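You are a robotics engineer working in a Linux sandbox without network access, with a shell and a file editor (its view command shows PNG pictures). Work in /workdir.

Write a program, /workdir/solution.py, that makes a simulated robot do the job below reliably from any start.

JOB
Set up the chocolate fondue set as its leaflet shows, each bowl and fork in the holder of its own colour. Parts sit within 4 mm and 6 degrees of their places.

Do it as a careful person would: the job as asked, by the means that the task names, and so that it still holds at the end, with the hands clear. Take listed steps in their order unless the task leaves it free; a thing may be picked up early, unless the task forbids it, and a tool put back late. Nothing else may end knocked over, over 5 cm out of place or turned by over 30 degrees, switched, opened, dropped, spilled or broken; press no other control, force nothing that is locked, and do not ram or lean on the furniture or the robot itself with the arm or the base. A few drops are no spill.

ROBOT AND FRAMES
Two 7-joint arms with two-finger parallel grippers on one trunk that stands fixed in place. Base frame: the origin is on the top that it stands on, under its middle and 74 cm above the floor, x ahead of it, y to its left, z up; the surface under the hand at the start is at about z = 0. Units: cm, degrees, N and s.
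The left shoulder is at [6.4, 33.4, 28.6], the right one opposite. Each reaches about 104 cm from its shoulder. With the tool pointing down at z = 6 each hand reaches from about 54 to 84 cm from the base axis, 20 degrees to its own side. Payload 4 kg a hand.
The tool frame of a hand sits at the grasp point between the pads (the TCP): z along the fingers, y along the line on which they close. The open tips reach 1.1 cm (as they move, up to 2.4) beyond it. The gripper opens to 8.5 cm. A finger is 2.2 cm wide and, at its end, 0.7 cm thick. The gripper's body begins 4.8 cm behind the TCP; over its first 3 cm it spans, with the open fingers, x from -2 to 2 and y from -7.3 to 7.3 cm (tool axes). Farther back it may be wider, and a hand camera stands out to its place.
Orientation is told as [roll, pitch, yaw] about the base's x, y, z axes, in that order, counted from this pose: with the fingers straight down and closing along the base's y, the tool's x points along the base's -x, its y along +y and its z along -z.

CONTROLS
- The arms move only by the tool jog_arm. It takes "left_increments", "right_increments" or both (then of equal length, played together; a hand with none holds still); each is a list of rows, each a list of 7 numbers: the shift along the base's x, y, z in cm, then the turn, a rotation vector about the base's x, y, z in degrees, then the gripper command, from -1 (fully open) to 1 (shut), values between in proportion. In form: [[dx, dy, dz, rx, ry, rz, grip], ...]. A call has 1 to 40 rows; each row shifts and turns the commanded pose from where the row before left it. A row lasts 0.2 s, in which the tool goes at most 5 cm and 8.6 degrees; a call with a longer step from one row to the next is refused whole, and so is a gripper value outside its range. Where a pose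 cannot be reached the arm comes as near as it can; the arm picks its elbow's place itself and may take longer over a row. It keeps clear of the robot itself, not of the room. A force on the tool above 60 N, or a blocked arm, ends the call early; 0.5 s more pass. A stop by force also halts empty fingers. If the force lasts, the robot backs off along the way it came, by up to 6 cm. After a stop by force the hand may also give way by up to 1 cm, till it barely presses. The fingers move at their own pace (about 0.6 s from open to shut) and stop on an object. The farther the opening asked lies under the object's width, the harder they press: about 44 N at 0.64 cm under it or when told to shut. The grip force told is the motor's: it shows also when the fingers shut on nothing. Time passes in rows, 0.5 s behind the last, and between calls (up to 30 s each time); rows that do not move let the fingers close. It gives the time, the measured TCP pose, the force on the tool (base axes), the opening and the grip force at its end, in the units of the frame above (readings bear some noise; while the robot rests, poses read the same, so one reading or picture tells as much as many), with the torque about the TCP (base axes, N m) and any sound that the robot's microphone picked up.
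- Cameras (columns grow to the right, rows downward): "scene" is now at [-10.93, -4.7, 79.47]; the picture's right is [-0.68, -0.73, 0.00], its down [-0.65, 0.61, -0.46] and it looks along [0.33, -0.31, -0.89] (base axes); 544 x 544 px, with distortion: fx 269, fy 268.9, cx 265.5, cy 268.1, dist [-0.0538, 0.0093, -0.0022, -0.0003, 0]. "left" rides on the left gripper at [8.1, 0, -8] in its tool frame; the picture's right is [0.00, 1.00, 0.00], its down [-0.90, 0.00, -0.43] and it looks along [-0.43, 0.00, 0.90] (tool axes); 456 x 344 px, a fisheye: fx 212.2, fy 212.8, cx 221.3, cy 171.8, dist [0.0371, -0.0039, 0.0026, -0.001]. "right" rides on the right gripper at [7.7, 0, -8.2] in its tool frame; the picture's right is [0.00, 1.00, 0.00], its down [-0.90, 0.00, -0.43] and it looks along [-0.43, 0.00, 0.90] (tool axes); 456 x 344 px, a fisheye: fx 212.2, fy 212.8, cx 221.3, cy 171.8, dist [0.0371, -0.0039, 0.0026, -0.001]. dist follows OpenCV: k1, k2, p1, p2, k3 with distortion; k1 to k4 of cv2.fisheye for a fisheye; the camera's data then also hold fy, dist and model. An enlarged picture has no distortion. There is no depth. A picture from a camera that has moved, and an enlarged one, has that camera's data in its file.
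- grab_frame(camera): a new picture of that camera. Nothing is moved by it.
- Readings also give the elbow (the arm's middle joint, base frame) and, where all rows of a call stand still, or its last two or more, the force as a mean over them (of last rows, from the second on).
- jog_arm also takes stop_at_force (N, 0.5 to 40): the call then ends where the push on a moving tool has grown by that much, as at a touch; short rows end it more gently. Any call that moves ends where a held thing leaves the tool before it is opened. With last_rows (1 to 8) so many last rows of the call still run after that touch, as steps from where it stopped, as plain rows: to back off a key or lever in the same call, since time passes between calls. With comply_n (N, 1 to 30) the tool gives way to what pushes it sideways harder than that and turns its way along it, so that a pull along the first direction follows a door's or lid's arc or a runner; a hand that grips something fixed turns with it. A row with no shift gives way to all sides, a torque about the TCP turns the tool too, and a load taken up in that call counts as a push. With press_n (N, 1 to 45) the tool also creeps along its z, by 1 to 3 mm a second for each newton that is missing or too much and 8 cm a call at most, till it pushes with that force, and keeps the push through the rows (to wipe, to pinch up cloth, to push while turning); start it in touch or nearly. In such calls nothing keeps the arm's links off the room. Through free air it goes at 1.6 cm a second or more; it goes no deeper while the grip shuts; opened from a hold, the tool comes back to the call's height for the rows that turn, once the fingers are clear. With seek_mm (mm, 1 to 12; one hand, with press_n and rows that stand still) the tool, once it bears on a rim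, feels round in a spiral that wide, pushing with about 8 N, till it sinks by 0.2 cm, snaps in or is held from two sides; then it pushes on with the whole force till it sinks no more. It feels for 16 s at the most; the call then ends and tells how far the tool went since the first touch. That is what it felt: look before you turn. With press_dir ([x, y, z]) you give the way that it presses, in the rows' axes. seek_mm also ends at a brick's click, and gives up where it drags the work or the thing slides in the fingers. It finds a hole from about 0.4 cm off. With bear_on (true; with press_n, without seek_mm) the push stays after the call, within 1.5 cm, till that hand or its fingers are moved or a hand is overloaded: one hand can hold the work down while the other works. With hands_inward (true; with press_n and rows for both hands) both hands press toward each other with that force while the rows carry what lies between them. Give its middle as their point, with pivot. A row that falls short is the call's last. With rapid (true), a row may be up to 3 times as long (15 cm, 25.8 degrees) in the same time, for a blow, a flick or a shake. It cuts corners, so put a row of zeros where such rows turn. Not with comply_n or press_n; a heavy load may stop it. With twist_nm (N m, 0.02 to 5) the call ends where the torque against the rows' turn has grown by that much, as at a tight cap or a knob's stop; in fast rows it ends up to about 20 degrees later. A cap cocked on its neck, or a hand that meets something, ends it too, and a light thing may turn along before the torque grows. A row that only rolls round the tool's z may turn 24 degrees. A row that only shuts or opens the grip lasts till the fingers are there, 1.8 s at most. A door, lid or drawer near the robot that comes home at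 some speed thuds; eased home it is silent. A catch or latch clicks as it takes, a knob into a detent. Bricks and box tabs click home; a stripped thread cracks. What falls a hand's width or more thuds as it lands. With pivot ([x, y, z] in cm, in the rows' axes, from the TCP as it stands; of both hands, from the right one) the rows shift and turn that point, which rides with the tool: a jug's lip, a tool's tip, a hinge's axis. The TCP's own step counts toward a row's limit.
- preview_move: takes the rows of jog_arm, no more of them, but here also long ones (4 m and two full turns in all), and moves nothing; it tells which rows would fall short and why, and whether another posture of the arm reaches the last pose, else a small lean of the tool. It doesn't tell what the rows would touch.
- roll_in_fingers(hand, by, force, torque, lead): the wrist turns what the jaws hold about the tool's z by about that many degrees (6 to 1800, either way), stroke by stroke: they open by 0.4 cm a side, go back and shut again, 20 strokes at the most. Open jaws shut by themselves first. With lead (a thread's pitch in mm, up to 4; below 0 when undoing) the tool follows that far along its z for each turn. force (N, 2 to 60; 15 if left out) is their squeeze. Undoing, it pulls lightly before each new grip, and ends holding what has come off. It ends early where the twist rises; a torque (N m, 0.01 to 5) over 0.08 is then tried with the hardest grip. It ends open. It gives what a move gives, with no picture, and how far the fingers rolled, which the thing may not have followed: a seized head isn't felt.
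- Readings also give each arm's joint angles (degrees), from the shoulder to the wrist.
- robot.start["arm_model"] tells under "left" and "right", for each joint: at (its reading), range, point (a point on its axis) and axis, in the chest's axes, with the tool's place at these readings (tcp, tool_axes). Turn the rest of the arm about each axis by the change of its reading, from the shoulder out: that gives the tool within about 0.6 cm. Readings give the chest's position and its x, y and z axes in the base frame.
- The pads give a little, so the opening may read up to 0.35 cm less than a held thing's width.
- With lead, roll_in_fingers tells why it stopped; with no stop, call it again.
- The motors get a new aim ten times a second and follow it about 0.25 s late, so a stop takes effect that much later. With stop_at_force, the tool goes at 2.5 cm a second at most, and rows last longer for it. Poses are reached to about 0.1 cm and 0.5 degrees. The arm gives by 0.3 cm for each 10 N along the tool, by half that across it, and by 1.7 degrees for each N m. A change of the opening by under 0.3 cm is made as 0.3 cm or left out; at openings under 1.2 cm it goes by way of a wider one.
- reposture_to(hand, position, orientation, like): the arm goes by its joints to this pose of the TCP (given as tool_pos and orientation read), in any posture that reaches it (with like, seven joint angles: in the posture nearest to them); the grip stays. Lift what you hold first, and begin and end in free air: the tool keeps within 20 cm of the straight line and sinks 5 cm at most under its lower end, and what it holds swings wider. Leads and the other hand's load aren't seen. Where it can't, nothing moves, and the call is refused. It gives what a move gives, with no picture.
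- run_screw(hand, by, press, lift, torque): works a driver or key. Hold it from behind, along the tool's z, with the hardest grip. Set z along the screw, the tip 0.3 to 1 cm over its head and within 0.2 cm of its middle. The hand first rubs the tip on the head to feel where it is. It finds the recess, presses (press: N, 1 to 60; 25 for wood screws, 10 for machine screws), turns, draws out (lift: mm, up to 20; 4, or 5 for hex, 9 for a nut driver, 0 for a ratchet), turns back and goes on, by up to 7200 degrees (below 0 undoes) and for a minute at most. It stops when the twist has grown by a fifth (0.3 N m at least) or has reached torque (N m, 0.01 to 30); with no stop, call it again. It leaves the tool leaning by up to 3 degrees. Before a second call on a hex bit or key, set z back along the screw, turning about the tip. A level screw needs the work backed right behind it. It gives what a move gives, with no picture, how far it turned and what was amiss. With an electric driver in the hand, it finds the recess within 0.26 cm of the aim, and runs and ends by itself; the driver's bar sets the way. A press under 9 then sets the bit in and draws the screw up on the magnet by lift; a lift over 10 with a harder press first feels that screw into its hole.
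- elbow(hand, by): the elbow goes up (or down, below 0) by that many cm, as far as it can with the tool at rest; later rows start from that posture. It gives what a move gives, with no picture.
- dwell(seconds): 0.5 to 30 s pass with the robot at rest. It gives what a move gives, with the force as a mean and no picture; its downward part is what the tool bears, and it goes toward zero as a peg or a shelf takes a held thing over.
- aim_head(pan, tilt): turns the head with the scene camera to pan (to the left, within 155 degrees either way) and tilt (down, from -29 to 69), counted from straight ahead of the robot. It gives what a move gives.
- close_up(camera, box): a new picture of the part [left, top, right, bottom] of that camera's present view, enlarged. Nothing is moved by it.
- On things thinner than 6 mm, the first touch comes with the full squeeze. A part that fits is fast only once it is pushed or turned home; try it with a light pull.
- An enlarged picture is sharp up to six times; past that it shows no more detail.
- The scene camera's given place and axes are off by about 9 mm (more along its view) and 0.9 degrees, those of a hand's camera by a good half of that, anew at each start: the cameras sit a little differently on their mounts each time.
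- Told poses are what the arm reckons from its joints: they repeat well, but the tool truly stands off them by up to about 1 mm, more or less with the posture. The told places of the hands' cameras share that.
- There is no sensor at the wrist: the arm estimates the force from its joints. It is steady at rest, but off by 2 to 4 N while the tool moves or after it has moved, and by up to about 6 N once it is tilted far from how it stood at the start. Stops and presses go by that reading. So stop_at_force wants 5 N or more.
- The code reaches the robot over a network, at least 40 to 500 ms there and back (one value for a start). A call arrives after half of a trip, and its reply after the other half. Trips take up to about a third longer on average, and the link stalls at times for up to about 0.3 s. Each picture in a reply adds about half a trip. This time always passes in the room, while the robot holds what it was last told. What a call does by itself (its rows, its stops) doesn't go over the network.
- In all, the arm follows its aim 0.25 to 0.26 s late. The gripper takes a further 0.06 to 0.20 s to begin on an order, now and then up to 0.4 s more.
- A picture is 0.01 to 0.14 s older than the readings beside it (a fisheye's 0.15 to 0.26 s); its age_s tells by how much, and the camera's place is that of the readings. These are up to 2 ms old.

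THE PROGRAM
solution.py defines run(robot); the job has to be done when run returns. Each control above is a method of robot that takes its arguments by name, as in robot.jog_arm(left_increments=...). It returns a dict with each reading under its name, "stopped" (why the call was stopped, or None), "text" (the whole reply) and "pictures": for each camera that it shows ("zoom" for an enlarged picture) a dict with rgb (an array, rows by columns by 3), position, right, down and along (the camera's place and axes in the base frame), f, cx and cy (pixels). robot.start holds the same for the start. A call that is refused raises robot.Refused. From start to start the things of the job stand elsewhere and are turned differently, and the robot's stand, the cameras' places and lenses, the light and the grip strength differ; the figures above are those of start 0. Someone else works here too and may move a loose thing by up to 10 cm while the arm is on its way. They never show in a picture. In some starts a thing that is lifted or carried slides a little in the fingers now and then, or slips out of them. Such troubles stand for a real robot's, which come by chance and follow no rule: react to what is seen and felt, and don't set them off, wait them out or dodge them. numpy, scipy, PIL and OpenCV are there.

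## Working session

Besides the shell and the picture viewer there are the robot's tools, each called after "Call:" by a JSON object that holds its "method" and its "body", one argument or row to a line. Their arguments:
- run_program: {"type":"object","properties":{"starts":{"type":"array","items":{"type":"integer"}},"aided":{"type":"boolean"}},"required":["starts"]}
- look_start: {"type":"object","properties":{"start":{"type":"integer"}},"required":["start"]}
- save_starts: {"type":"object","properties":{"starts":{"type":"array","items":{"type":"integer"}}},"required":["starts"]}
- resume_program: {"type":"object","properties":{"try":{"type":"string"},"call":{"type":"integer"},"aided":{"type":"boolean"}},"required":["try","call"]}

Start 0 reads:
t: 0.0
left_tool_pos: [45.15, -8.84, 29.54]
left_orientation: [0.0, 0.0, 0.0]
left_wrist_force: [0.0, 0.0, 0.0]
left_moment: [0.0, 0.0, 0.0]
left_grip_width: 8.51
left_finger_force: 0.1
left_joint angles: [42.6, 38.4, -9.5, 54.1, 5.9, 87.8, 129.7]
left_elbow: [25.59, 15.71, 61.61]
right_tool_pos: [36.6, -45.75, 37.46]
right_orientation: [0.0, 0.0, 0.0]
right_wrist_force: [0.0, 0.0, 0.0]
right_moment: [0.0, 0.0, 0.0]
right_grip_width: 8.51
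right_finger_force: 0.0
right_joint angles: [-1.1, 2.0, 22.9, 92.2, -0.8, 86.0, -156.0]
right_elbow: [7.71, -33.58, 70.6]
chest position: [-0.01, -0.01, 28.59]
chest axes: [[1.0, -0.0002, 0.0], [0.0002, 1.0, 0.0], [0.0, 0.0, 1.0]]
head pan, tilt: [-42.9, 62.9]
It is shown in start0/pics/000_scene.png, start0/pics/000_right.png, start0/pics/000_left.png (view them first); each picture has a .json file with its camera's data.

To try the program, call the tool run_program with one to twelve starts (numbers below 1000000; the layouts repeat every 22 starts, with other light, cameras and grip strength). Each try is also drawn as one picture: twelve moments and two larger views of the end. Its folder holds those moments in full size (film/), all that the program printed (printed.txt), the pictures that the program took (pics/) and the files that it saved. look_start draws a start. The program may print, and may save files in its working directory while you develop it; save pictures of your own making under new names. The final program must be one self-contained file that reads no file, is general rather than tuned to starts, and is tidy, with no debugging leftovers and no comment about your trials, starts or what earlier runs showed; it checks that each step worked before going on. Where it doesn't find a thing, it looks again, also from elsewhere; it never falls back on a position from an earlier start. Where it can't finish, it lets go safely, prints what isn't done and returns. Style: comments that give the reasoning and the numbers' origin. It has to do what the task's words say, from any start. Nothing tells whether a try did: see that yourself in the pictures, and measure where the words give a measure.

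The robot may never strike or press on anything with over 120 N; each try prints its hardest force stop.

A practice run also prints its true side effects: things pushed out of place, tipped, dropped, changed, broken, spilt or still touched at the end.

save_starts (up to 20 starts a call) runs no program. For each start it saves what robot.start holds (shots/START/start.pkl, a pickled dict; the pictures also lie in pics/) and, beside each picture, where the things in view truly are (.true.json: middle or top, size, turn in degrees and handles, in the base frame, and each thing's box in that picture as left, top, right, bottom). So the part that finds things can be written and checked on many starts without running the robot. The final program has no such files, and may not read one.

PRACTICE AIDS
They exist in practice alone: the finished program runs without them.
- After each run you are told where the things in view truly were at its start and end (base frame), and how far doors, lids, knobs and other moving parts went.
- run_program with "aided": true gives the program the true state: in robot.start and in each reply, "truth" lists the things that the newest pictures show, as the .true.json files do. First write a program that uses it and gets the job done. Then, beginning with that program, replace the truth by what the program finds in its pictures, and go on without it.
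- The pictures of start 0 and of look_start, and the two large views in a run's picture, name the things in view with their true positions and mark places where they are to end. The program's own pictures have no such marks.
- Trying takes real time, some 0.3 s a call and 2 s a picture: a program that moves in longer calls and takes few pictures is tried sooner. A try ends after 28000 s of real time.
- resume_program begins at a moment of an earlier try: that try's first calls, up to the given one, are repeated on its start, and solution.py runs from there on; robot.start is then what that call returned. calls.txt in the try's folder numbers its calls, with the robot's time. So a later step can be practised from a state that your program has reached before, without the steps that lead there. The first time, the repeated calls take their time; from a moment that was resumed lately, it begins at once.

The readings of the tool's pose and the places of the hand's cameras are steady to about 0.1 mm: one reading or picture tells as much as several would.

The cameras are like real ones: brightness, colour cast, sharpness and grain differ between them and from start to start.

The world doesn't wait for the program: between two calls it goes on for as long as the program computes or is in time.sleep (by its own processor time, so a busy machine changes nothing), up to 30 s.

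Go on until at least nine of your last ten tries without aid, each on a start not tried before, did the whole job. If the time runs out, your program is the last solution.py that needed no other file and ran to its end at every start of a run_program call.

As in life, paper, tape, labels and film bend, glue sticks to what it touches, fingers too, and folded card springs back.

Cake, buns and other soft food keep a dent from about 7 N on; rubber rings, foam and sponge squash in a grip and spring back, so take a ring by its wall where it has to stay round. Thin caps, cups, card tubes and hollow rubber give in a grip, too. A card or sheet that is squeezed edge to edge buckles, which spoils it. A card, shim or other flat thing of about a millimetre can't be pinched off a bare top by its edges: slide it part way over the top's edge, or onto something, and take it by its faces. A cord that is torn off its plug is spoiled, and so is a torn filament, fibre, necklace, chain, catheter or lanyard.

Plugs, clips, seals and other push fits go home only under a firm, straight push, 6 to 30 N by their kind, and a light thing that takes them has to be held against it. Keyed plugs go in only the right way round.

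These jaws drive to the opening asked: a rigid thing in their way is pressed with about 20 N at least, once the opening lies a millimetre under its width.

```bash
cd /workdir && ls -laR . | head -50 && cat start0/pics/*.json && nproc && free -g && python3 -c "import cv2, numpy, scipy; print(cv2.__version__, numpy.__version__, scipy.__version__)"; python3 --version
```

```text
.:
total 16
drwxr-xr-x  4 agent agent 4096 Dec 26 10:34 .
drwxr-xr-x 22 root  root  4096 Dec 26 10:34 ..
drwxr-xr-x  2 agent agent 4096 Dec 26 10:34 pics
drwxr-xr-x  3 agent agent 4096 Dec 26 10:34 start0

./pics:
total 8
drwxr-xr-x 2 agent agent 4096 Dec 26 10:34 .
drwxr-xr-x 4 agent agent 4096 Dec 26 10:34 ..

./start0:
total 12
drwxr-xr-x 3 agent agent 4096 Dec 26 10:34 .
drwxr-xr-x 4 agent agent 4096 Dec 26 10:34 ..
drwxr-xr-x 2 agent agent 4096 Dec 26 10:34 pics

./start0/pics:
total 984
drwxr-xr-x 2 agent agent   4096 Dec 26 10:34 .
drwxr-xr-x 3 agent agent   4096 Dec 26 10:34 ..
-rw-r--r-- 1 agent agent    266 Jan  1  1970 000_left.json
-rw-r--r-- 1 agent agent 228872 Jan  1  1970 000_left.png
-rw-r--r-- 1 agent agent    269 Jan  1  1970 000_right.json
-rw-r--r-- 1 agent agent 266839 Jan  1  1970 000_right.png
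-rw-r--r-- 1 agent agent    272 Jan  1  1970 000_scene.json
-rw-r--r-- 1 agent agent 484492 Jan  1  1970 000_scene.png
{"position": [37.17, -8.8, 37.52], "right": [0.0001, 1.0, -0.0], "down": [0.9025, -0.0001, 0.4307], "along": [0.4307, -0.0001, -0.9025], "f": 212.2, "cx": 221.3, "cy": 171.8, "fy": 212.8, "dist": [0.0371, -0.0039, 0.0026, -0.001], "model": "fisheye", "age_s": 0.234}{"position": [28.93, -45.78, 45.57], "right": [0.0004, 1.0, 0.0009], "down": [0.9027, -0.0008, 0.4303], "along": [0.4303, 0.0006, -0.9027], "f": 212.2, "cx": 221.3, "cy": 171.8, "fy": 212.8, "dist": [0.0371, -0.0039, 0.0026, -0.001], "model": "fisheye", "age_s": 0.183}{"position": [-10.93, -4.7, 79.47], "right": [-0.6808, -0.7325, 0.0], "down": [-0.6519, 0.6059, -0.456], "along": [0.334, -0.3105, -0.89], "f": 269.0, "cx": 265.5, "cy": 268.1, "fy": 268.9, "dist": [-0.0538, 0.0093, -0.0022, -0.0003, 0], "model": "radial", "age_s": 0.114}2
               total        used        free      shared  buff/cache   available
Mem:               3           0           3           0           0           3
Swap:              0           0           0
4.12.0 2.3.5 1.16.1
Python 3.13.15
```

View /workdir/start0/pics/000_scene.png

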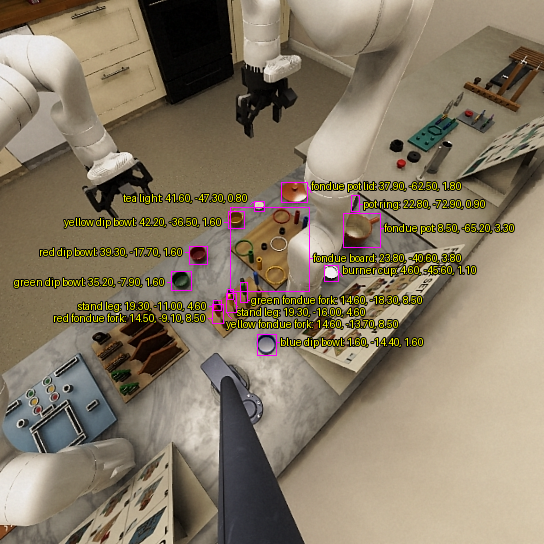

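View /workdir/start0/pics/000_right.png

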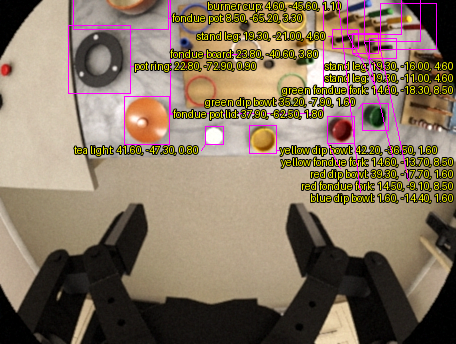

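View /workdir/start0/pics/000_left.png

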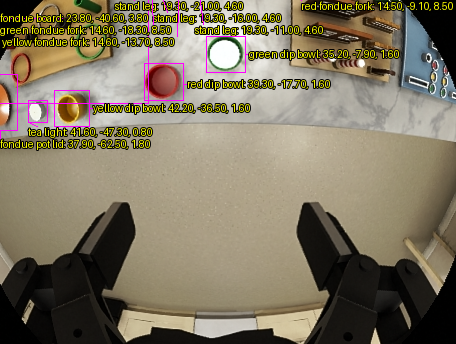

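Call:
{"method": "save_starts", "body": {
  "starts": [0,1,2,3,4,5,6,7,8,9,10,11,12,13,14,15,16,17,18,19]
}}

```text
shots/0: start.pkl, pics/000_scene.true.json, pics/000_right.true.json, pics/000_left.true.json
shots/1: start.pkl, pics/000_scene.true.json, pics/000_right.true.json, pics/000_left.true.json
shots/2: start.pkl, pics/000_scene.true.json, pics/000_right.true.json, pics/000_left.true.json
shots/3: start.pkl, pics/000_scene.true.json, pics/000_right.true.json, pics/000_left.true.json
shots/4: start.pkl, pics/000_scene.true.json, pics/000_right.true.json, pics/000_left.true.json
shots/5: start.pkl, pics/000_scene.true.json, pics/000_right.true.json, pics/000_left.true.json
shots/6: start.pkl, pics/000_scene.true.json, pics/000_right.true.json, pics/000_left.true.json
shots/7: start.pkl, pics/000_scene.true.json, pics/000_right.true.json, pics/000_left.true.json
shots/8: start.pkl, pics/000_scene.true.json, pics/000_right.true.json, pics/000_left.true.json
shots/9: start.pkl, pics/000_scene.true.json, pics/000_right.true.json, pics/000_left.true.json
shots/10: start.pkl, pics/000_scene.true.json, pics/000_right.true.json, pics/000_left.true.json
shots/11: start.pkl, pics/000_scene.true.json, pics/000_right.true.json, pics/000_left.true.json
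shots/12: start.pkl, pics/000_scene.true.json, pics/000_right.true.json, pics/000_left.true.json
shots/13: start.pkl, pics/000_scene.true.json, pics/000_right.true.json, pics/000_left.true.json
shots/14: start.pkl, pics/000_scene.true.json, pics/000_right.true.json, pics/000_left.true.json
shots/15: start.pkl, pics/000_scene.true.json, pics/000_right.true.json, pics/000_left.true.json
shots/16: start.pkl, pics/000_scene.true.json, pics/000_right.true.json, pics/000_left.true.json
shots/17: start.pkl, pics/000_scene.true.json, pics/000_right.true.json, pics/000_left.true.json
shots/18: start.pkl, pics/000_scene.true.json, pics/000_right.true.json, pics/000_left.true.json
shots/19: start.pkl, pics/000_scene.true.json, pics/000_right.true.json, pics/000_left.true.json
```

Call:
{"method": "look_start", "body": {
  "start": 1
}}

```text
t: 0.0
left_tool_pos: [54.07, -5.37, 28.67]
left_orientation: [0.0, 0.0, 0.0]
left_wrist_force: [0.0, 0.0, 0.0]
left_moment: [0.0, 0.0, 0.0]
left_grip_width: 8.52
left_finger_force: 0.1
left_joint angles: [39.7, 45.6, 3.7, 41.3, -2.7, 93.1, 142.8]
left_elbow: [29.5, 14.21, 58.01]
right_tool_pos: [42.73, -45.91, 29.81]
right_orientation: [0.1, 0.0, -0.1]
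right_wrist_force: [0.0, 0.0, 0.0]
right_moment: [0.0, 0.0, 0.0]
right_grip_width: 8.52
right_finger_force: 0.0
right_joint angles: [27.1, 17.7, 62.1, 96.0, -16.1, 76.1, -142.2]
right_elbow: [18.3, -27.7, 68.5]
chest position: [-0.0, 0.0, 28.56]
chest axes: [[1.0, -0.0002, 0.0], [0.0002, 1.0, 0.0], [0.0, 0.0, 1.0]]
head pan, tilt: [-48.2, 61.8]
pictures: runs/002_start1/pics/000_scene.png, runs/002_start1/pics/000_right.png, runs/002_start1/pics/000_left.png
```

```bash
cd /workdir && ls shots/0 shots/0/pics && python3 -c "
import json
d=json.load(open('shots/0/pics/000_scene.true.json'))
print(type(d))
for t in (d if isinstance(d,list) else d.items()): print(t)
"; python3 -c "
import pickle
d=pickle.load(open('shots/0/start.pkl','rb'))
for k,v in d.items():
    if k=='pictures':
        for c,p in v.items(): print(c,{kk:(vv if kk!='rgb' else vv.shape) for kk,vv in p.items()})
    else: print(k,repr(v))
"
```

```text
shots/0:
pics
start.pkl

shots/0/pics:
000_left.json
000_left.png
000_left.true.json
000_right.json
000_right.png
000_right.true.json
000_scene.json
000_scene.png
000_scene.true.json
<class 'dict'>
('time_s', 0.0)
('things', [{'name': 'fondue board', 'centre': [23.8, -40.6, 3.8], 'size': [26.0, 22.0, 7.6], 'yaw': 93.0, 'tilt': 0, 'foot_top_z': [0.0, 7.6], 'box': [230, 207, 309, 291]}, {'name': 'burner cup', 'centre': [4.6, -45.6, 1.1], 'size': [4.8, 4.8, 2.1], 'yaw': 67.0, 'tilt': 0, 'foot_top_z': [0.0, 2.1], 'box': [324, 265, 338, 281]}, {'name': 'tea light', 'centre': [41.6, -47.3, 0.8], 'size': [3.8, 3.8, 1.6], 'yaw': 64.0, 'tilt': 0, 'foot_top_z': [0.0, 1.6], 'box': [254, 201, 264, 211]}, {'name': 'stand leg', 'centre': [19.3, -21.0, 4.6], 'size': [1.2, 1.2, 7.5], 'yaw': 90.0, 'tilt': 0, 'foot_top_z': [0.8, 8.3]}, {'name': 'stand leg', 'centre': [19.3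, -16.0, 4.6], 'size': [1.2, 1.2, 7.5], 'yaw': 90.0, 'tilt': 0, 'foot_top_z': [0.8, 8.3], 'box': [227, 289, 233, 299]}, {'name': 'stand leg', 'centre': [19.3, -11.0, 4.6], 'size': [1.2, 1.2, 7.5], 'yaw': 90.0, 'tilt': 0, 'foot_top_z': [0.8, 8.3], 'box': [213, 300, 221, 310]}, {'name': 'pot ring', 'centre': [22.8, -72.9, 0.9], 'size': [12.8, 12.8, 1.8], 'yaw': 89.0, 'tilt': 0, 'foot_top_z': [0.0, 1.8], 'box': [351, 195, 359, 211]}, {'name': 'fondue pot', 'centre': [8.5, -65.2, 3.3], 'size': [10.4, 15.1, 6.6], 'yaw': -16.0, 'tilt': 0, 'foot_top_z': [0.0, 6.6], 'box': [343, 213, 380, 247]}, {'name': 'fondue pot lid', 'centre': [37.9, -62.5, 1.8], 'size': [10.6, 10.6, 3.6], 'yaw': -77.0, 'tilt': 0, 'foot_top_z': [0.0, 3.6], 'box': [281, 182, 307, 202]}, {'name': 'green dip bowl', 'centre': [35.2, -7.9, 1.6], 'size': [5.4, 5.4, 3.2], 'yaw': 144.0, 'tilt': 0, 'foot_top_z': [0.0, 3.2], 'box': [171, 271, 191, 290]}, {'name': 'green fondue fork', 'centre': [14.6, -18.3, 8.5], 'size': [1.2, 1.2, 15.5], 'yaw': 90.0, 'tilt': 3, 'foot_top_z': [0.8, 16.3], 'box': [240, 282, 247, 302]}, {'name': 'yellow dip bowl', 'centre': [42.2, -36.5, 1.6], 'size': [5.4, 5.4, 3.2], 'yaw': -42.0, 'tilt': 0, 'foot_top_z': [0.0, 3.2], 'box': [228, 211, 244, 228]}, {'name': 'yellow fondue fork', 'centre': [14.6, -13.7, 8.5], 'size': [1.2, 1.2, 15.5], 'yaw': 90.0, 'tilt': 3, 'foot_top_z': [0.8, 16.3], 'box': [226, 293, 236, 312]}, {'name': 'red dip bowl', 'centre': [39.3, -17.7, 1.6], 'size': [5.4, 5.4, 3.2], 'yaw': 55.0, 'tilt': 0, 'foot_top_z': [0.0, 3.2], 'box': [189, 246, 207, 264]}, {'name': 'red fondue fork', 'centre': [14.5, -9.1, 8.5], 'size': [1.2, 1.2, 15.5], 'yaw': 90.0, 'tilt': 3, 'foot_top_z': [0.8, 16.3], 'box': [212, 304, 223, 323]}, {'name': 'blue dip bowl', 'centre': [1.6, -14.4, 1.6], 'size':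 [5.4, 5.4, 3.2], 'yaw': 84.0, 'tilt': 0, 'foot_top_z': [0.0, 3.2], 'box': [257, 334, 276, 355]}])
stopped None
text 't: 0.0\nleft_tool_pos: [45.15, -8.84, 29.54]\nleft_orientation: [0.0, 0.0, 0.0]\nleft_wrist_force: [0.0, 0.0, 0.0]\nleft_moment: [0.0, 0.0, 0.0]\nleft_grip_width: 8.51\nleft_finger_force: 0.1\nleft_joint angles: [42.6, 38.4, -9.5, 54.1, 5.9, 87.8, 129.7]\nleft_elbow: [25.59, 15.71, 61.61]\nright_tool_pos: [36.6, -45.75, 37.46]\nright_orientation: [0.0, 0.0, 0.0]\nright_wrist_force: [0.0, 0.0, 0.0]\nright_moment: [0.0, 0.0, 0.0]\nright_grip_width: 8.51\nright_finger_force: 0.0\nright_joint angles: [-1.1, 2.0, 22.9, 92.2, -0.8, 86.0, -156.0]\nright_elbow: [7.71, -33.58, 70.6]\nchest position: [-0.01, -0.01, 28.59]\nchest axes: [[1.0, -0.0002, 0.0], [0.0002, 1.0, 0.0], [0.0, 0.0, 1.0]]\nhead pan, tilt: [-42.9, 62.9]'
t 0.0
left_tool_pos [45.15, -8.84, 29.54]
left_orientation [0.0, 0.0, 0.0]
left_wrist_force [0.0, 0.0, 0.0]
left_moment [0.0, 0.0, 0.0]
left_grip_width 8.51
left_finger_force 0.1
left_joint angles [42.6, 38.4, -9.5, 54.1, 5.9, 87.8, 129.7]
left_elbow [25.59, 15.71, 61.61]
right_tool_pos [36.6, -45.75, 37.46]
right_orientation [0.0, 0.0, 0.0]
right_wrist_force [0.0, 0.0, 0.0]
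right_moment [0.0, 0.0, 0.0]
right_grip_width 8.51
right_finger_force 0.0
right_joint angles [-1.1, 2.0, 22.9, 92.2, -0.8, 86.0, -156.0]
right_elbow [7.71, -33.58, 70.6]
chest position [-0.01, -0.01, 28.59]
chest axes [[1.0, -0.0002, 0.0], [0.0002, 1.0, 0.0], [0.0, 0.0, 1.0]]
head pan, tilt [-42.9, 62.9]
scene {'position': array([-10.93,  -4.7 ,  79.47]), 'right': array([-0.6808, -0.7325,  0.    ]), 'down': array([-0.6519,  0.6059, -0.456 ]), 'along': array([ 0.334 , -0.3105, -0.89  ]), 'f': 269.0, 'cx': 265.5, 'cy': 268.1, 'fy': 268.9, 'dist': array([-0.0538,  0.0093, -0.0022, -0.0003,  0.    ]), 'model': 'radial', 'age_s': 0.114, 'rgb': (544, 544, 3)}
right {'position': array([ 28.93, -45.78,  45.57]), 'right': array([4.e-04, 1.e+00, 9.e-04]), 'down': array([ 9.027e-01, -8.000e-04,  4.303e-01]), 'along': array([ 4.303e-01,  6.000e-04, -9.027e-01]), 'f': 212.2, 'cx': 221.3, 'cy': 171.8, 'fy': 212.8, 'dist': array([ 0.0371, -0.0039,  0.0026, -0.001 ]), 'model': 'fisheye', 'age_s': 0.183, 'rgb': (344, 456, 3)}
left {'position': array([37.17, -8.8 , 37.52]), 'right': array([ 1.e-04,  1.e+00, -0.e+00]), 'down': array([ 9.025e-01, -1.000e-04,  4.307e-01]), 'along': array([ 4.307e-01, -1.000e-04, -9.025e-01]), 'f': 212.2, 'cx': 221.3, 'cy': 171.8, 'fy': 212.8, 'dist': array([ 0.0371, -0.0039,  0.0026, -0.001 ]), 'model': 'fisheye', 'age_s': 0.234, 'rgb': (344, 456, 3)}
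arm_model {'left': {'at': [42.59, 38.44, -9.52, 54.11, 5.92, 87.81, 129.69], 'range': [[-175.0, 175.0], [-126.0, 126.0], [-175.0, 175.0], [2.0, 145.0], [-175.0, 175.0], [-117.0, 117.0], [-175.0, 175.0]], 'point': [[6.0, 33.0, -12.83], [6.36, 33.4, 0.0], [16.43, 25.01, 16.48], [25.57, 15.75, 33.02], [38.39, -0.68, 32.31], [45.14, -8.83, 31.91], [45.14, -8.84, 15.16]], 'axis': [[0.0, 0.0, -1.0], [0.6767, 0.7363, 0.0], [0.4578, -0.4207, 0.7832], [0.7627, 0.6385, -0.1028], [0.6385, -0.7687, -0.0376], [0.7693, 0.6389, 0.0003], [0.0006, -0.0002, -1.0]], 'slides': [False, False, False, False, False, False, False], 'tcp': [45.15, -8.85, 0.96], 'tool_axes': [[-1.0, -0.0004, -0.0006], [-0.0004, 1.0, -0.0002], [0.0006, -0.0002, -1.0]]}, 'right': {'at': [-1.1, 1.99, 22.86, 92.19, -0.81, 85.98, -155.99], 'range': [[-175.0, 175.0], [-126.0, 126.0], [-175.0, 175.0], [2.0, 145.0], [-175.0, 175.0], [-117.0, 117.0], [-175.0, 175.0]], 'point': [[6.0, -33.0, -12.83], [5.99, -33.54, 0.0], [6.71, -34.19, 21.03], [7.7, -33.62, 42.05], [26.95, -41.5, 40.57], [36.61, -45.78, 39.83], [36.62, -45.76, 23.09]], 'axis': [[0.0, 0.0, 1.0], [0.0193, 0.9998, 0.0], [-0.0348, 0.0007, -0.9994], [0.406, 0.9138, -0.0135], [-0.9112, 0.4059, 0.0701], [0.4069, 0.9135, 0.0006], [-0.0002, -0.0005, 1.0]], 'slides': [False, False, False, False, False, False, False], 'tcp': [36.62, -45.75, 8.88], 'tool_axes': [[-1.0, 0.0, -0.0002], [0.0, 1.0, 0.0005], [0.0002, 0.0005, -1.0]]}}
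```

View /workdir/runs/002_start1/pics/000_scene.png

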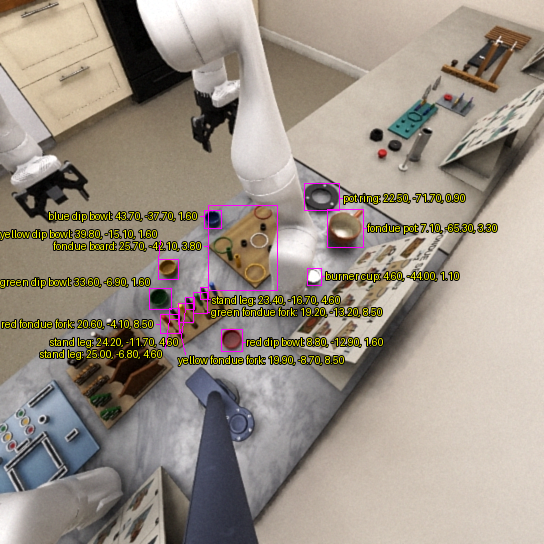

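```bash
cd /workdir && cat > /tmp/lay.py <<'E'
import json,pickle,sys
import numpy as np
for s in range(20):
    things={}
    for c in ('scene','right','left'):
        d=json.load(open(f'shots/{s}/pics/000_{c}.true.json'))
        for t in d['things']:
            things[(t['name'],tuple(t['centre']))]=t
    st=pickle.load(open(f'shots/{s}/start.pkl','rb'))
    print('== start',s,st['left_tool_pos'],st['right_tool_pos'],st['head pan, tilt'],st['pictures']['scene']['position'], st['chest position'])
    print('   ', '; '.join(f"{t['name'].replace('fondue ','').replace('dip ','')} {t['centre'][0]},{t['centre'][1]} y{t['yaw']:.0f}" for t in things.values()))
E
python3 /tmp/lay.py; python3 -c "
import cv2
im=cv2.imread('shots/1/pics/000_scene.png')
cv2.imwrite('/tmp/a.png',cv2.resize(im[150:420,130:480],None,fx=4,fy=4,interpolation=cv2.INTER_CUBIC))
"
```

```text
== start 0 [45.15, -8.84, 29.54] [36.6, -45.75, 37.46] [-42.9, 62.9] [-10.93  -4.7   79.47] [-0.01, -0.01, 28.59]
    board 23.8,-40.6 y93; burner cup 4.6,-45.6 y67; tea light 41.6,-47.3 y64; stand leg 19.3,-21.0 y90; stand leg 19.3,-16.0 y90; stand leg 19.3,-11.0 y90; pot ring 22.8,-72.9 y89; pot 8.5,-65.2 y-16; pot lid 37.9,-62.5 y-77; green bowl 35.2,-7.9 y144; green fork 14.6,-18.3 y90; yellow bowl 42.2,-36.5 y-42; yellow fork 14.6,-13.7 y90; red bowl 39.3,-17.7 y55; red fork 14.5,-9.1 y90; blue bowl 1.6,-14.4 y84
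== start 1 [54.07, -5.37, 28.67] [42.73, -45.91, 29.81] [-48.2, 61.8] [-11.29  -5.26  79.6 ] [-0.0, 0.0, 28.56]
    board 25.7,-42.1 y89; burner cup 4.6,-44.0 y25; tea light 41.3,-55.8 y-71; stand leg 23.4,-16.7 y81; stand leg 24.2,-11.7 y81; stand leg 25.0,-6.8 y81; pot ring 22.5,-71.7 y84; pot 7.1,-65.3 y0; pot lid 38.6,-67.7 y-30; green bowl 33.6,-6.9 y4; green fork 19.2,-13.2 y81; yellow bowl 39.8,-15.1 y-14; yellow fork 19.9,-8.7 y81; red bowl 8.8,-12.9 y-46; red fork 20.6,-4.1 y81; blue bowl 43.7,-37.7 y32
== start 2 [54.3, -1.97, 28.4] [41.94, -46.65, 32.41] [-45.2, 53.5] [-10.29  -5.76  80.7 ] [-0.01, -0.01, 28.58]
    board 28.6,-51.5 y90; burner cup 33.6,-73.0 y91; tea light 12.9,-62.8 y-6; stand leg 19.6,-31.0 y90; stand leg 19.6,-26.0 y90; stand leg 19.6,-21.0 y90; pot ring 22.7,-81.2 y90; pot 8.4,-74.7 y-2; pot lid 38.1,-84.6 y56; green bowl 40.4,-25.9 y114; green fork 14.9,-28.3 y90; yellow bowl 31.6,-23.2 y-61; yellow fork 14.9,-23.7 y90; red bowl 7.8,-43.1 y-146; red fork 14.9,-19.1 y90; blue bowl 27.1,-32.7 y-129
== start 3 [45.88, -2.95, 36.85] [36.3, -51.11, 34.01] [-50.8, 55.3] [-11.    -6.13  80.46] [0.02, -0.01, 28.57]
    board 23.4,-51.2 y89; burner cup 5.3,-44.4 y-31; tea light 42.2,-62.5 y-157; stand leg 19.6,-31.0 y90; stand leg 19.6,-26.0 y90; stand leg 19.6,-21.0 y90; pot ring 23.5,-77.6 y97; pot 8.3,-74.5 y4; pot lid 38.5,-81.5 y-95; green bowl 40.4,-50.5 y45; green fork 14.9,-28.3 y90; yellow bowl 39.7,-18.0 y-61; yellow fork 14.9,-23.7 y90; red bowl 37.5,-28.7 y-104; red fork 14.9,-19.1 y90; blue bowl 27.8,-12.6 y-164
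== start 4 [54.38, -0.54, 31.3] [40.47, -47.9, 38.0] [-35.4, 60.4] [-10.09  -4.2   79.78] [0.02, -0.0, 28.57]
    board 25.0,-31.5 y90; burner cup 40.4,-38.5 y-22; tea light 25.6,-49.9 y80; stand leg 19.2,-9.4 y80; stand leg 20.1,-4.5 y80; stand leg 20.9,0.4 y80; pot ring 22.7,-61.2 y90; pot 8.4,-57.0 y-3; pot lid 38.1,-56.5 y104; green bowl 34.9,-4.1 y60; green fork 15.0,-5.9 y80; yellow bowl 41.9,-20.3 y49; yellow fork 15.8,-1.4 y80; red bowl 32.0,6.3 y11; red fork 16.6,3.1 y80; blue bowl 5.1,-21.0 y72
== start 5 [54.36, -2.42, 28.47] [42.04, -46.44, 37.53] [-33.5, 60.1] [-9.92 -4.03 79.81] [0.01, -0.0, 28.59]
    board 25.0,-31.5 y90; burner cup 32.3,-50.2 y88; tea light 23.5,-48.9 y117; stand leg 17.0,-7.8 y85; stand leg 17.5,-2.8 y85; stand leg 17.9,2.2 y85; pot ring 20.9,-61.4 y90; pot 7.1,-55.1 y-3; pot lid 39.4,-65.4 y169; green bowl 6.7,-23.6 y107; green fork 12.5,-4.6 y85; yellow bowl 41.0,-24.4 y-18; yellow fork 13.0,0.0 y85; red bowl 33.2,-9.3 y-83; red fork 13.4,4.5 y85; blue bowl 29.4,1.5 y-136
== start 6 [46.0, -0.35, 39.01] [40.13, -48.2, 28.2] [-37.5, 62.1] [-10.43  -4.27  79.57] [-0.01, 0.01, 28.58]
    board 25.0,-41.5 y90; burner cup 5.6,-49.6 y-61; tea light 40.0,-39.5 y26; stand leg 16.4,-17.4 y87; stand leg 16.7,-12.4 y87; stand leg 16.9,-7.4 y87; pot ring 23.7,-68.5 y104; pot 7.6,-65.5 y-178; pot lid 40.5,-64.6 y165; green bowl 38.6,-22.6 y134; green fork 11.8,-14.5 y87; yellow bowl 32.1,-12.8 y65; yellow fork 12.0,-9.9 y87; red bowl 29.5,-21.6 y32; red fork 12.3,-5.3 y87; blue bowl 36.9,-3.8 y129
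== start 7 [45.94, -1.82, 39.01] [39.39, -48.07, 29.95] [-48.3, 61.8] [-11.31  -5.27  79.6 ] [-0.0, 0.0, 28.6]
    board 25.0,-46.5 y90; burner cup 6.3,-53.2 y15; tea light 40.6,-68.3 y105; stand leg 27.5,-21.3 y74; stand leg 28.9,-16.5 y74; stand leg 30.2,-11.7 y74; pot ring 23.8,-76.3 y93; pot 8.5,-71.2 y13; pot lid 39.6,-79.9 y125; green bowl 40.9,-28.1 y-61; green fork 23.7,-17.4 y74; yellow bowl 41.1,-8.9 y-15; yellow fork 24.9,-13.0 y74; red bowl 41.8,-44.9 y-32; red fork 26.2,-8.6 y74; blue bowl 39.9,-18.0 y-29
== start 8 [45.33, -7.58, 33.24] [38.0, -51.62, 35.41] [-33.8, 62.8] [-10.24  -3.84  79.48] [0.0, -0.01, 28.59]
    board 24.3,-31.2 y88; burner cup 26.1,-49.8 y-44; tea light 41.9,-37.6 y63; stand leg 16.9,-10.6 y84; stand leg 17.5,-5.6 y84; stand leg 18.0,-0.6 y84; pot ring 21.0,-62.5 y86; pot 7.3,-55.6 y1; pot lid 37.9,-55.5 y11; green bowl 37.7,5.4 y-134; green fork 12.5,-7.4 y84; yellow bowl 37.0,-3.5 y-163; yellow fork 13.0,-2.8 y84; red bowl 41.6,-15.0 y-72; red fork 13.5,1.8 y84; blue bowl 28.1,3.8 y13
== start 9 [45.98, -0.1, 39.03] [39.36, -48.73, 34.33] [-38.1, 63.7] [-10.66  -4.19  79.37] [0.02, 0.01, 28.59]
    board 27.0,-41.7 y90; burner cup 5.1,-43.7 y64; tea light 43.1,-33.2 y-81; stand leg 21.0,-21.9 y93; stand leg 20.8,-16.9 y93; stand leg 20.6,-11.9 y93; pot ring 22.7,-71.2 y90; pot 8.3,-63.4 y7; pot lid 38.1,-79.0 y147; green bowl 42.0,-22.2 y-165; green fork 16.1,-19.4 y93; yellow bowl 32.3,-18.1 y66; yellow fork 15.9,-14.8 y93; red bowl 25.1,-2.5 y-92; red fork 15.7,-10.2 y93; blue bowl 35.7,-2.8 y-106
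== start 10 [45.64, -4.99, 38.18] [43.08, -45.63, 34.42] [-41.5, 61.5] [-10.68  -4.7   79.64] [-0.01, -0.0, 28.59]
    board 25.3,-40.7 y92; burner cup 38.6,-61.5 y43; tea light 41.3,-51.2 y-10; stand leg 12.3,-19.7 y90; stand leg 12.3,-14.7 y90; stand leg 12.4,-9.7 y90; pot ring 22.3,-68.4 y81; pot 7.2,-68.1 y5; pot lid 37.0,-72.5 y173; green bowl 29.0,-2.0 y169; green fork 7.6,-17.0 y90; yellow bowl 39.4,-13.0 y-102; yellow fork 7.6,-12.4 y90; red bowl 8.1,-47.4 y97; red fork 7.6,-7.8 y90; blue bowl 26.3,-19.3 y-101
== start 11 [54.32, -1.67, 29.15] [39.54, -42.53, 32.97] [-55.7, 60.0] [-11.89  -6.03  79.83] [0.0, -0.01, 28.57]
    board 28.3,-40.3 y10; burner cup 20.6,-58.2 y-28; tea light 33.0,-58.7 y-88; stand leg 17.8,-20.4 y87; stand leg 18.1,-15.4 y87; stand leg 18.3,-10.4 y87; pot ring 22.6,-71.0 y90; pot 4.3,-72.4 y-61; pot lid 37.7,-73.2 y85; green bowl 32.6,-13.0 y178; green fork 13.2,-17.4 y87; yellow bowl 33.4,-22.7 y-87; yellow fork 13.5,-12.8 y87; red bowl 6.6,-44.5 y81; red fork 13.7,-8.2 y87; blue bowl 26.1,-3.0 y-83
== start 12 [45.88, -2.49, 38.94] [48.73, -60.53, 28.08] [-45.1, 63.8] [-11.21  -4.8   79.36] [0.01, -0.02, 28.6]
    board 25.0,-41.5 y90; burner cup 41.8,-50.3 y-45; tea light 21.2,-59.7 y91; stand leg 19.4,-22.0 y90; stand leg 19.4,-17.0 y90; stand leg 19.4,-12.0 y90; pot ring 22.6,-70.6 y87; pot 6.8,-60.9 y-178; pot lid 39.0,-75.3 y140; green bowl 42.0,-33.1 y37; green fork 14.6,-19.3 y90; yellow bowl 38.1,-4.5 y-63; yellow fork 14.6,-14.7 y90; red bowl 39.0,-18.9 y55; red fork 14.6,-10.1 y90; blue bowl 4.2,-16.0 y67
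== start 13 [45.45, -6.99, 39.04] [43.63, -45.09, 34.89] [-51.2, 57.3] [-11.2   -5.97  80.18] [0.0, 0.0, 28.6]
    board 25.6,-40.8 y93; burner cup 7.5,-52.3 y149; tea light 41.7,-56.4 y-130; stand leg 19.6,-21.0 y90; stand leg 19.6,-16.0 y90; stand leg 19.6,-11.0 y90; pot ring 22.7,-71.2 y90; pot 8.6,-66.0 y-17; pot lid 37.4,-69.0 y-91; green bowl 42.2,-39.6 y78; green fork 14.9,-18.3 y90; yellow bowl 41.8,-30.8 y6; yellow fork 14.9,-13.7 y90; red bowl 35.8,-7.9 y54; red fork 14.9,-9.1 y90; blue bowl 6.9,-17.5 y-163
== start 14 [54.04, -6.16, 30.69] [41.87, -61.26, 33.58] [-50.3, 57.0] [-11.09  -5.93  80.22] [-0.01, -0.01, 28.58]
    board 23.5,-46.3 y90; burner cup 5.8,-45.5 y-90; tea light 41.2,-52.2 y-155; stand leg 21.4,-24.9 y71; stand leg 23.1,-20.2 y71; stand leg 24.7,-15.5 y71; pot ring 28.6,-69.4 y90; pot 8.2,-71.0 y5; pot lid 34.7,-85.0 y-10; green bowl 37.0,-27.9 y172; green fork 17.8,-20.8 y71; yellow bowl 43.7,-44.8 y79; yellow fork 19.4,-16.5 y71; red bowl -2.5,-19.3 y-82; red fork 20.9,-12.1 y71; blue bowl 37.0,-15.7 y38
== start 15 [54.11, -4.44, 30.49] [39.97, -48.39, 29.8] [-44.0, 57.2] [-10.49  -5.33  80.19] [0.01, 0.0, 28.6]
    board 29.8,-42.1 y171; burner cup 27.7,-59.7 y96; tea light 40.7,-61.2 y-136; stand leg 14.0,-21.0 y96; stand leg 13.5,-16.1 y96; stand leg 13.0,-11.1 y96; pot ring 22.7,-71.2 y90; pot 7.9,-66.6 y0; pot lid 38.2,-73.0 y-67; green bowl 39.6,-8.1 y-17; green fork 9.0,-18.8 y96; yellow bowl 29.6,-7.6 y115; yellow fork 8.5,-14.3 y96; red bowl 41.3,-23.8 y106; red fork 8.1,-9.7 y96; blue bowl 21.5,-3.2 y89
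== start 16 [45.54, -6.09, 38.51] [41.78, -46.76, 28.87] [-35.5, 53.2] [-9.36 -4.73 80.74] [-0.02, -0.01, 28.6]
    board 25.3,-40.1 y89; burner cup 3.9,-42.1 y-79; tea light 41.6,-47.8 y160; stand leg 18.6,-19.4 y81; stand leg 19.4,-14.5 y81; stand leg 20.2,-9.6 y81; pot ring 23.5,-71.1 y98; pot 10.4,-64.0 y2; pot lid 37.7,-70.8 y91; green bowl 41.6,-29.3 y-170; green fork 14.4,-16.0 y81; yellow bowl 44.8,-20.3 y56; yellow fork 15.1,-11.5 y81; red bowl 28.5,-16.8 y163; red fork 15.9,-6.9 y81; blue bowl 36.3,-5.1 y69
== start 17 [45.41, -6.97, 37.6] [37.37, -49.99, 33.27] [-50.1, 60.1] [-11.33  -5.59  79.81] [0.0, -0.01, 28.59]
    board 25.0,-51.5 y90; burner cup 7.2,-44.3 y118; tea light 41.4,-63.5 y-113; stand leg 19.9,-29.4 y86; stand leg 20.2,-24.4 y86; stand leg 20.5,-19.4 y86; pot ring 23.0,-79.8 y93; pot 9.3,-74.0 y-1; pot lid 38.2,-85.7 y3; green bowl 39.1,-28.9 y176; green fork 15.4,-26.4 y86; yellow bowl 31.4,-32.9 y-102; yellow fork 15.6,-21.8 y86; red bowl 34.3,-12.6 y10; red fork 15.9,-17.2 y86; blue bowl 2.5,-21.6 y104
== start 18 [53.88, -7.11, 28.97] [40.06, -42.22, 35.31] [-43.0, 59.8] [-10.64  -4.99  79.85] [0.01, 0.01, 28.58]
    board 25.0,-31.5 y90; burner cup 25.1,-49.6 y142; tea light 40.6,-46.7 y24; stand leg 19.7,-10.3 y85; stand leg 20.1,-5.4 y85; stand leg 20.6,-0.4 y85; pot ring 22.0,-62.3 y95; pot 7.9,-57.6 y2; pot lid 38.1,-60.1 y-138; green bowl 41.0,-25.3 y-146; green fork 15.2,-7.2 y85; yellow bowl 29.4,-2.3 y-2; yellow fork 15.6,-2.6 y85; red bowl 44.2,-10.8 y-143; red fork 16.0,1.9 y85; blue bowl 7.3,-21.0 y56
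== start 19 [45.85, -2.97, 39.02] [46.73, -51.62, 34.73] [-35.3, 59.0] [-9.93 -4.29 79.95] [0.02, -0.01, 28.59]
    board 24.3,-34.5 y86; burner cup 40.3,-42.5 y0; tea light 33.1,-53.9 y102; stand leg 15.7,-9.9 y84; stand leg 16.3,-4.9 y84; stand leg 16.8,0.1 y84; pot ring 22.0,-62.5 y94; pot 7.5,-58.1 y-175; pot lid 37.9,-65.8 y-36; green bowl 35.1,-9.0 y33; green fork 11.3,-6.7 y84; yellow bowl 28.6,3.3 y149; yellow fork 11.8,-2.1 y84; red bowl 5.2,-23.0 y117; red fork 12.3,2.5 y84; blue bowl 41.7,-18.5 y-154
```

View /tmp/a.png

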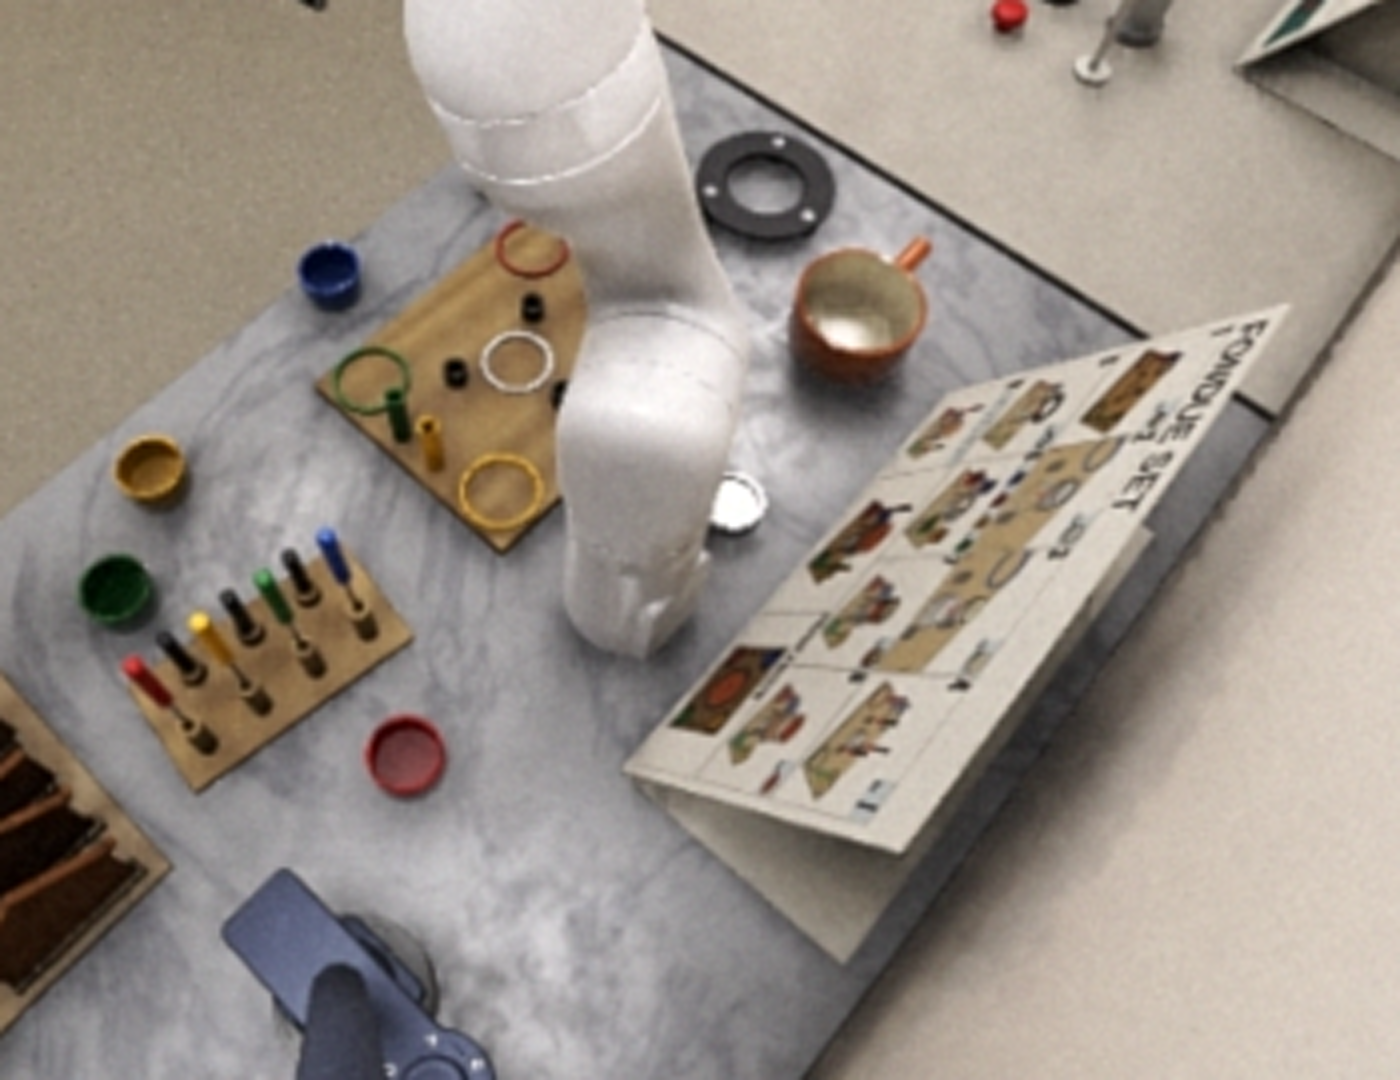

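```bash
cd /workdir && cat > solution.py <<'E'
import numpy as np, pickle, time
def run(robot):
    out={}
    def keep(name,r):
        out[name]=r
        print(name, r['text'][:600])
    keep('z1',robot.close_up(camera='scene', box=[280,215,460,395]))
    keep('z2',robot.close_up(camera='scene', box=[340,215,440,315]))
    keep('z3',robot.close_up(camera='scene', box=[280,290,380,390]))
    keep('z4',robot.close_up(camera='scene', box=[310,255,410,355]))
    keep('z5',robot.close_up(camera='scene', box=[200,200,300,300]))
    keep('z6',robot.close_up(camera='scene', box=[150,270,250,370]))
    keep('z7',robot.close_up(camera='scene', box=[290,170,390,270]))
    keep('z8',robot.close_up(camera='right', box=[100,0,300,150]))
    pickle.dump(out,open('out.pkl','wb'))
E
```

```text
(no output)
```

Call:
{"method": "run_program", "body": {
  "starts": [1],
  "aided": true
}}

```text
start 1: the program ran to its end; ended at 1 s after 8 calls; force stops 0; side effects: none; picture: runs/003_start1/film.png
truly, at the start (base frame, cm): fondue board middle [25.7, -42.1, 3.8], turned 89.0 degrees; burner cup middle [4.6, -44.0, 1.1], turned 25.0 degrees; tea light middle [41.3, -55.8, 0.8], turned -71.0 degrees; stand leg middle [23.4, -16.7, 4.6], turned 81.0 degrees; stand leg middle [24.2, -11.7, 4.6], turned 81.0 degrees; stand leg middle [25.0, -6.8, 4.6], turned 81.0 degrees; pot ring middle [22.5, -71.7, 0.9], turned 84.0 degrees; fondue pot middle [7.1, -65.3, 3.3], turned 0.0 degrees; fondue pot lid middle [38.6, -67.7, 1.8], turned -30.0 degrees; green dip bowl middle [33.6, -6.9, 1.6], turned 4.0 degrees; green fondue fork middle [19.2, -13.2, 8.5], turned 81.0 degrees; yellow dip bowl middle [39.8, -15.1, 1.6], turned -14.0 degrees; yellow fondue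 fork middle [19.9, -8.7, 8.5], turned 81.0 degrees; red dip bowl middle [8.8, -12.9, 1.6], turned -46.0 degrees; red fondue fork middle [20.6, -4.1, 8.5], turned 81.0 degrees; blue dip bowl middle [43.7, -37.7, 1.6], turned 32.0 degrees
truly, at the end (base frame, cm): fondue board middle [25.7, -42.1, 3.8], turned 89.0 degrees; burner cup middle [4.6, -44.0, 1.1], turned 25.0 degrees; tea light middle [41.3, -55.8, 0.8], turned -71.0 degrees; stand leg middle [23.4, -16.7, 4.6], turned 81.0 degrees; stand leg middle [24.2, -11.7, 4.6], turned 81.0 degrees; stand leg middle [25.0, -6.8, 4.6], turned 81.0 degrees; pot ring middle [22.5, -71.7, 0.9], turned 84.0 degrees; fondue pot middle [7.1, -65.3, 3.3], turned 0.0 degrees; fondue pot lid middle [38.6, -67.7, 1.8], turned -30.0 degrees; green dip bowl middle [33.6, -6.9, 1.6], turned 4.0 degrees; green fondue fork middle [19.2, -13.2, 8.5], turned 81.0 degrees; yellow dip bowl middle [39.8, -15.1, 1.6], turned -14.0 degrees; yellow fondue fork middle [19.9, -8.7, 8.5], turned 81.0 degrees; red dip bowl middle [8.8, -12.9, 1.6], turned -46.0 degrees; red fondue fork middle [20.6, -4.1, 8.5], turned 81.0 degrees; blue dip bowl middle [43.7, -37.7, 1.6], turned 32.0 degrees
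z1 2.90 times; it has an f, cx and cy of its own
z2 5.25 times; it has an f, cx and cy of its own
z3 5.29 times; it has an f, cx and cy of its own
z4 5.29 times; it has an f, cx and cy of its own
z5 5.41 times; it has an f, cx and cy of its own
z6 5.33 times; it has an f, cx and cy of its own
z7 5.34 times; it has an f, cx and cy of its own
z8 1.64 times; it has an f, cx and cy of its own
```

```bash
cd /workdir && ls -R runs/003_start1; cat runs/003_start1/calls.txt; cat runs/003_start1/pics/001*.json
```

```text
runs/003_start1:
calls.txt
film
film.png
out.pkl
pics
printed.txt
solution.py

runs/003_start1/film:
00_0s.png
01_0s.png
02_0s.png
03_0s.png
04_0s.png
05_0s.png
06_1s.png
07_1s.png
08_1s.png
09_1s.png
10_1s.png
11_1s.png

runs/003_start1/pics:
000_left.json
000_left.png
000_right.json
000_right.png
000_scene.json
000_scene.png
001_zoom.json
001_zoom.png
002_zoom.json
002_zoom.png
003_zoom.json
003_zoom.png
004_zoom.json
004_zoom.png
005_zoom.json
005_zoom.png
006_zoom.json
006_zoom.png
007_zoom.json
007_zoom.png
008_zoom.json
008_zoom.png
1 0.1 s close_up
2 0.1 s close_up
3 0.2 s close_up
4 0.3 s close_up
5 0.4 s close_up
6 0.5 s close_up
7 0.6 s close_up
8 0.7 s close_up
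{"position": [-11.29, -5.26, 79.6], "right": [-0.7451, -0.667, 0.0], "down": [-0.5878, 0.6566, -0.4727], "along": [0.3153, -0.3522, -0.8812], "f": 833.0, "cx": -42.2, "cy": 158.7, "age_s": 0.024}
```

View /workdir/runs/003_start1/film.png

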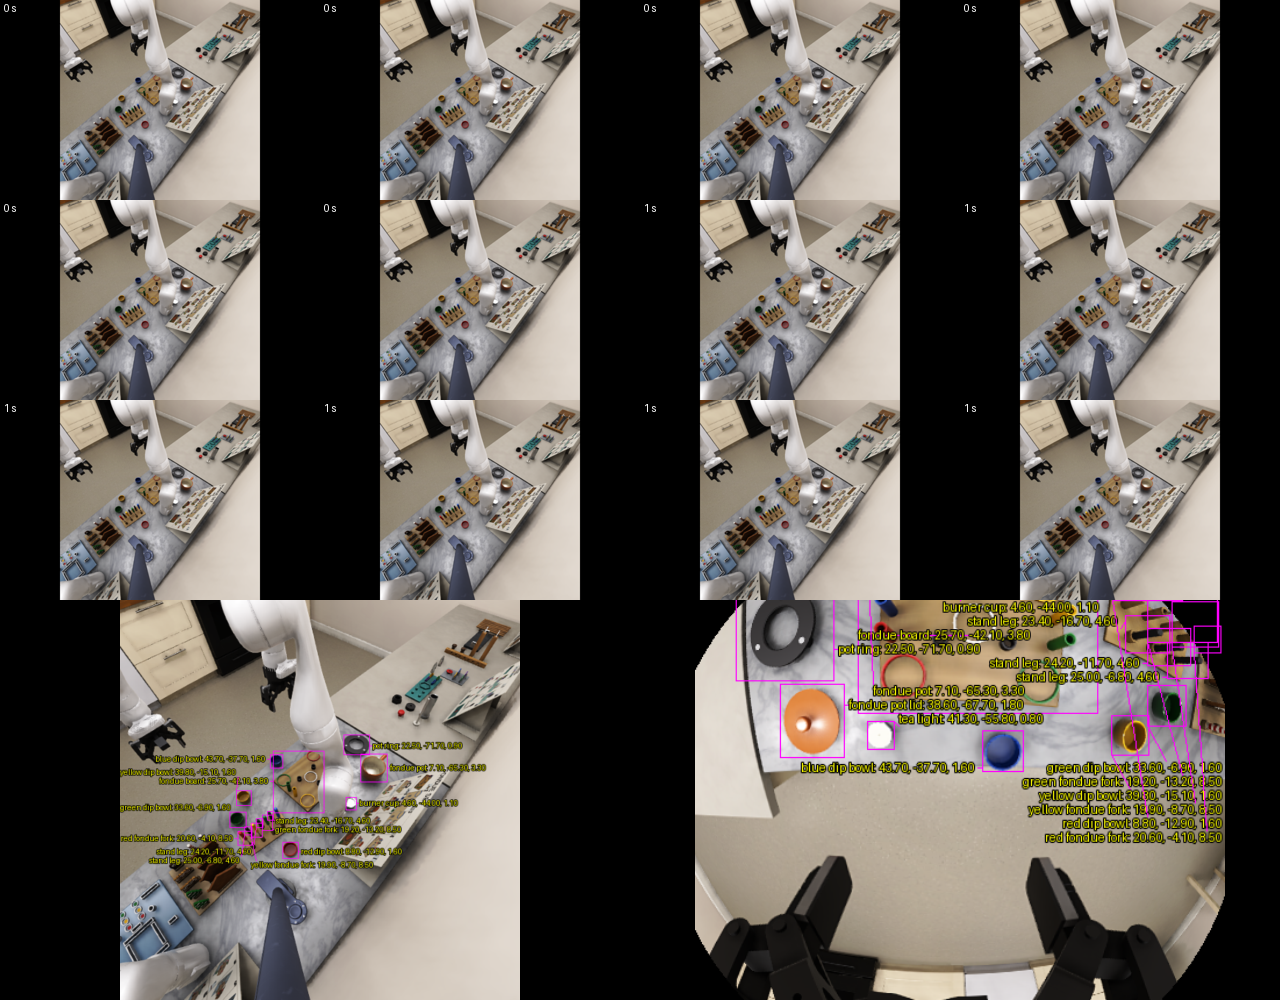

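```bash
cd /workdir && python3 -c "
import cv2,numpy as np
ims=[cv2.imread(f'runs/003_start1/pics/00{i}_zoom.png') for i in range(1,9)]
print([i.shape for i in ims])
a=np.hstack([cv2.resize(i,(640,640)) for i in ims[4:7]])
cv2.imwrite('/tmp/a.png',a)
a=np.hstack([cv2.resize(i,(640,640)) for i in ims[1:4]])
cv2.imwrite('/tmp/b.png',a)
"
```

```text
[(544, 544, 3), (544, 544, 3), (544, 544, 3), (544, 544, 3), (544, 544, 3), (544, 544, 3), (544, 544, 3), (456, 456, 3)]
```

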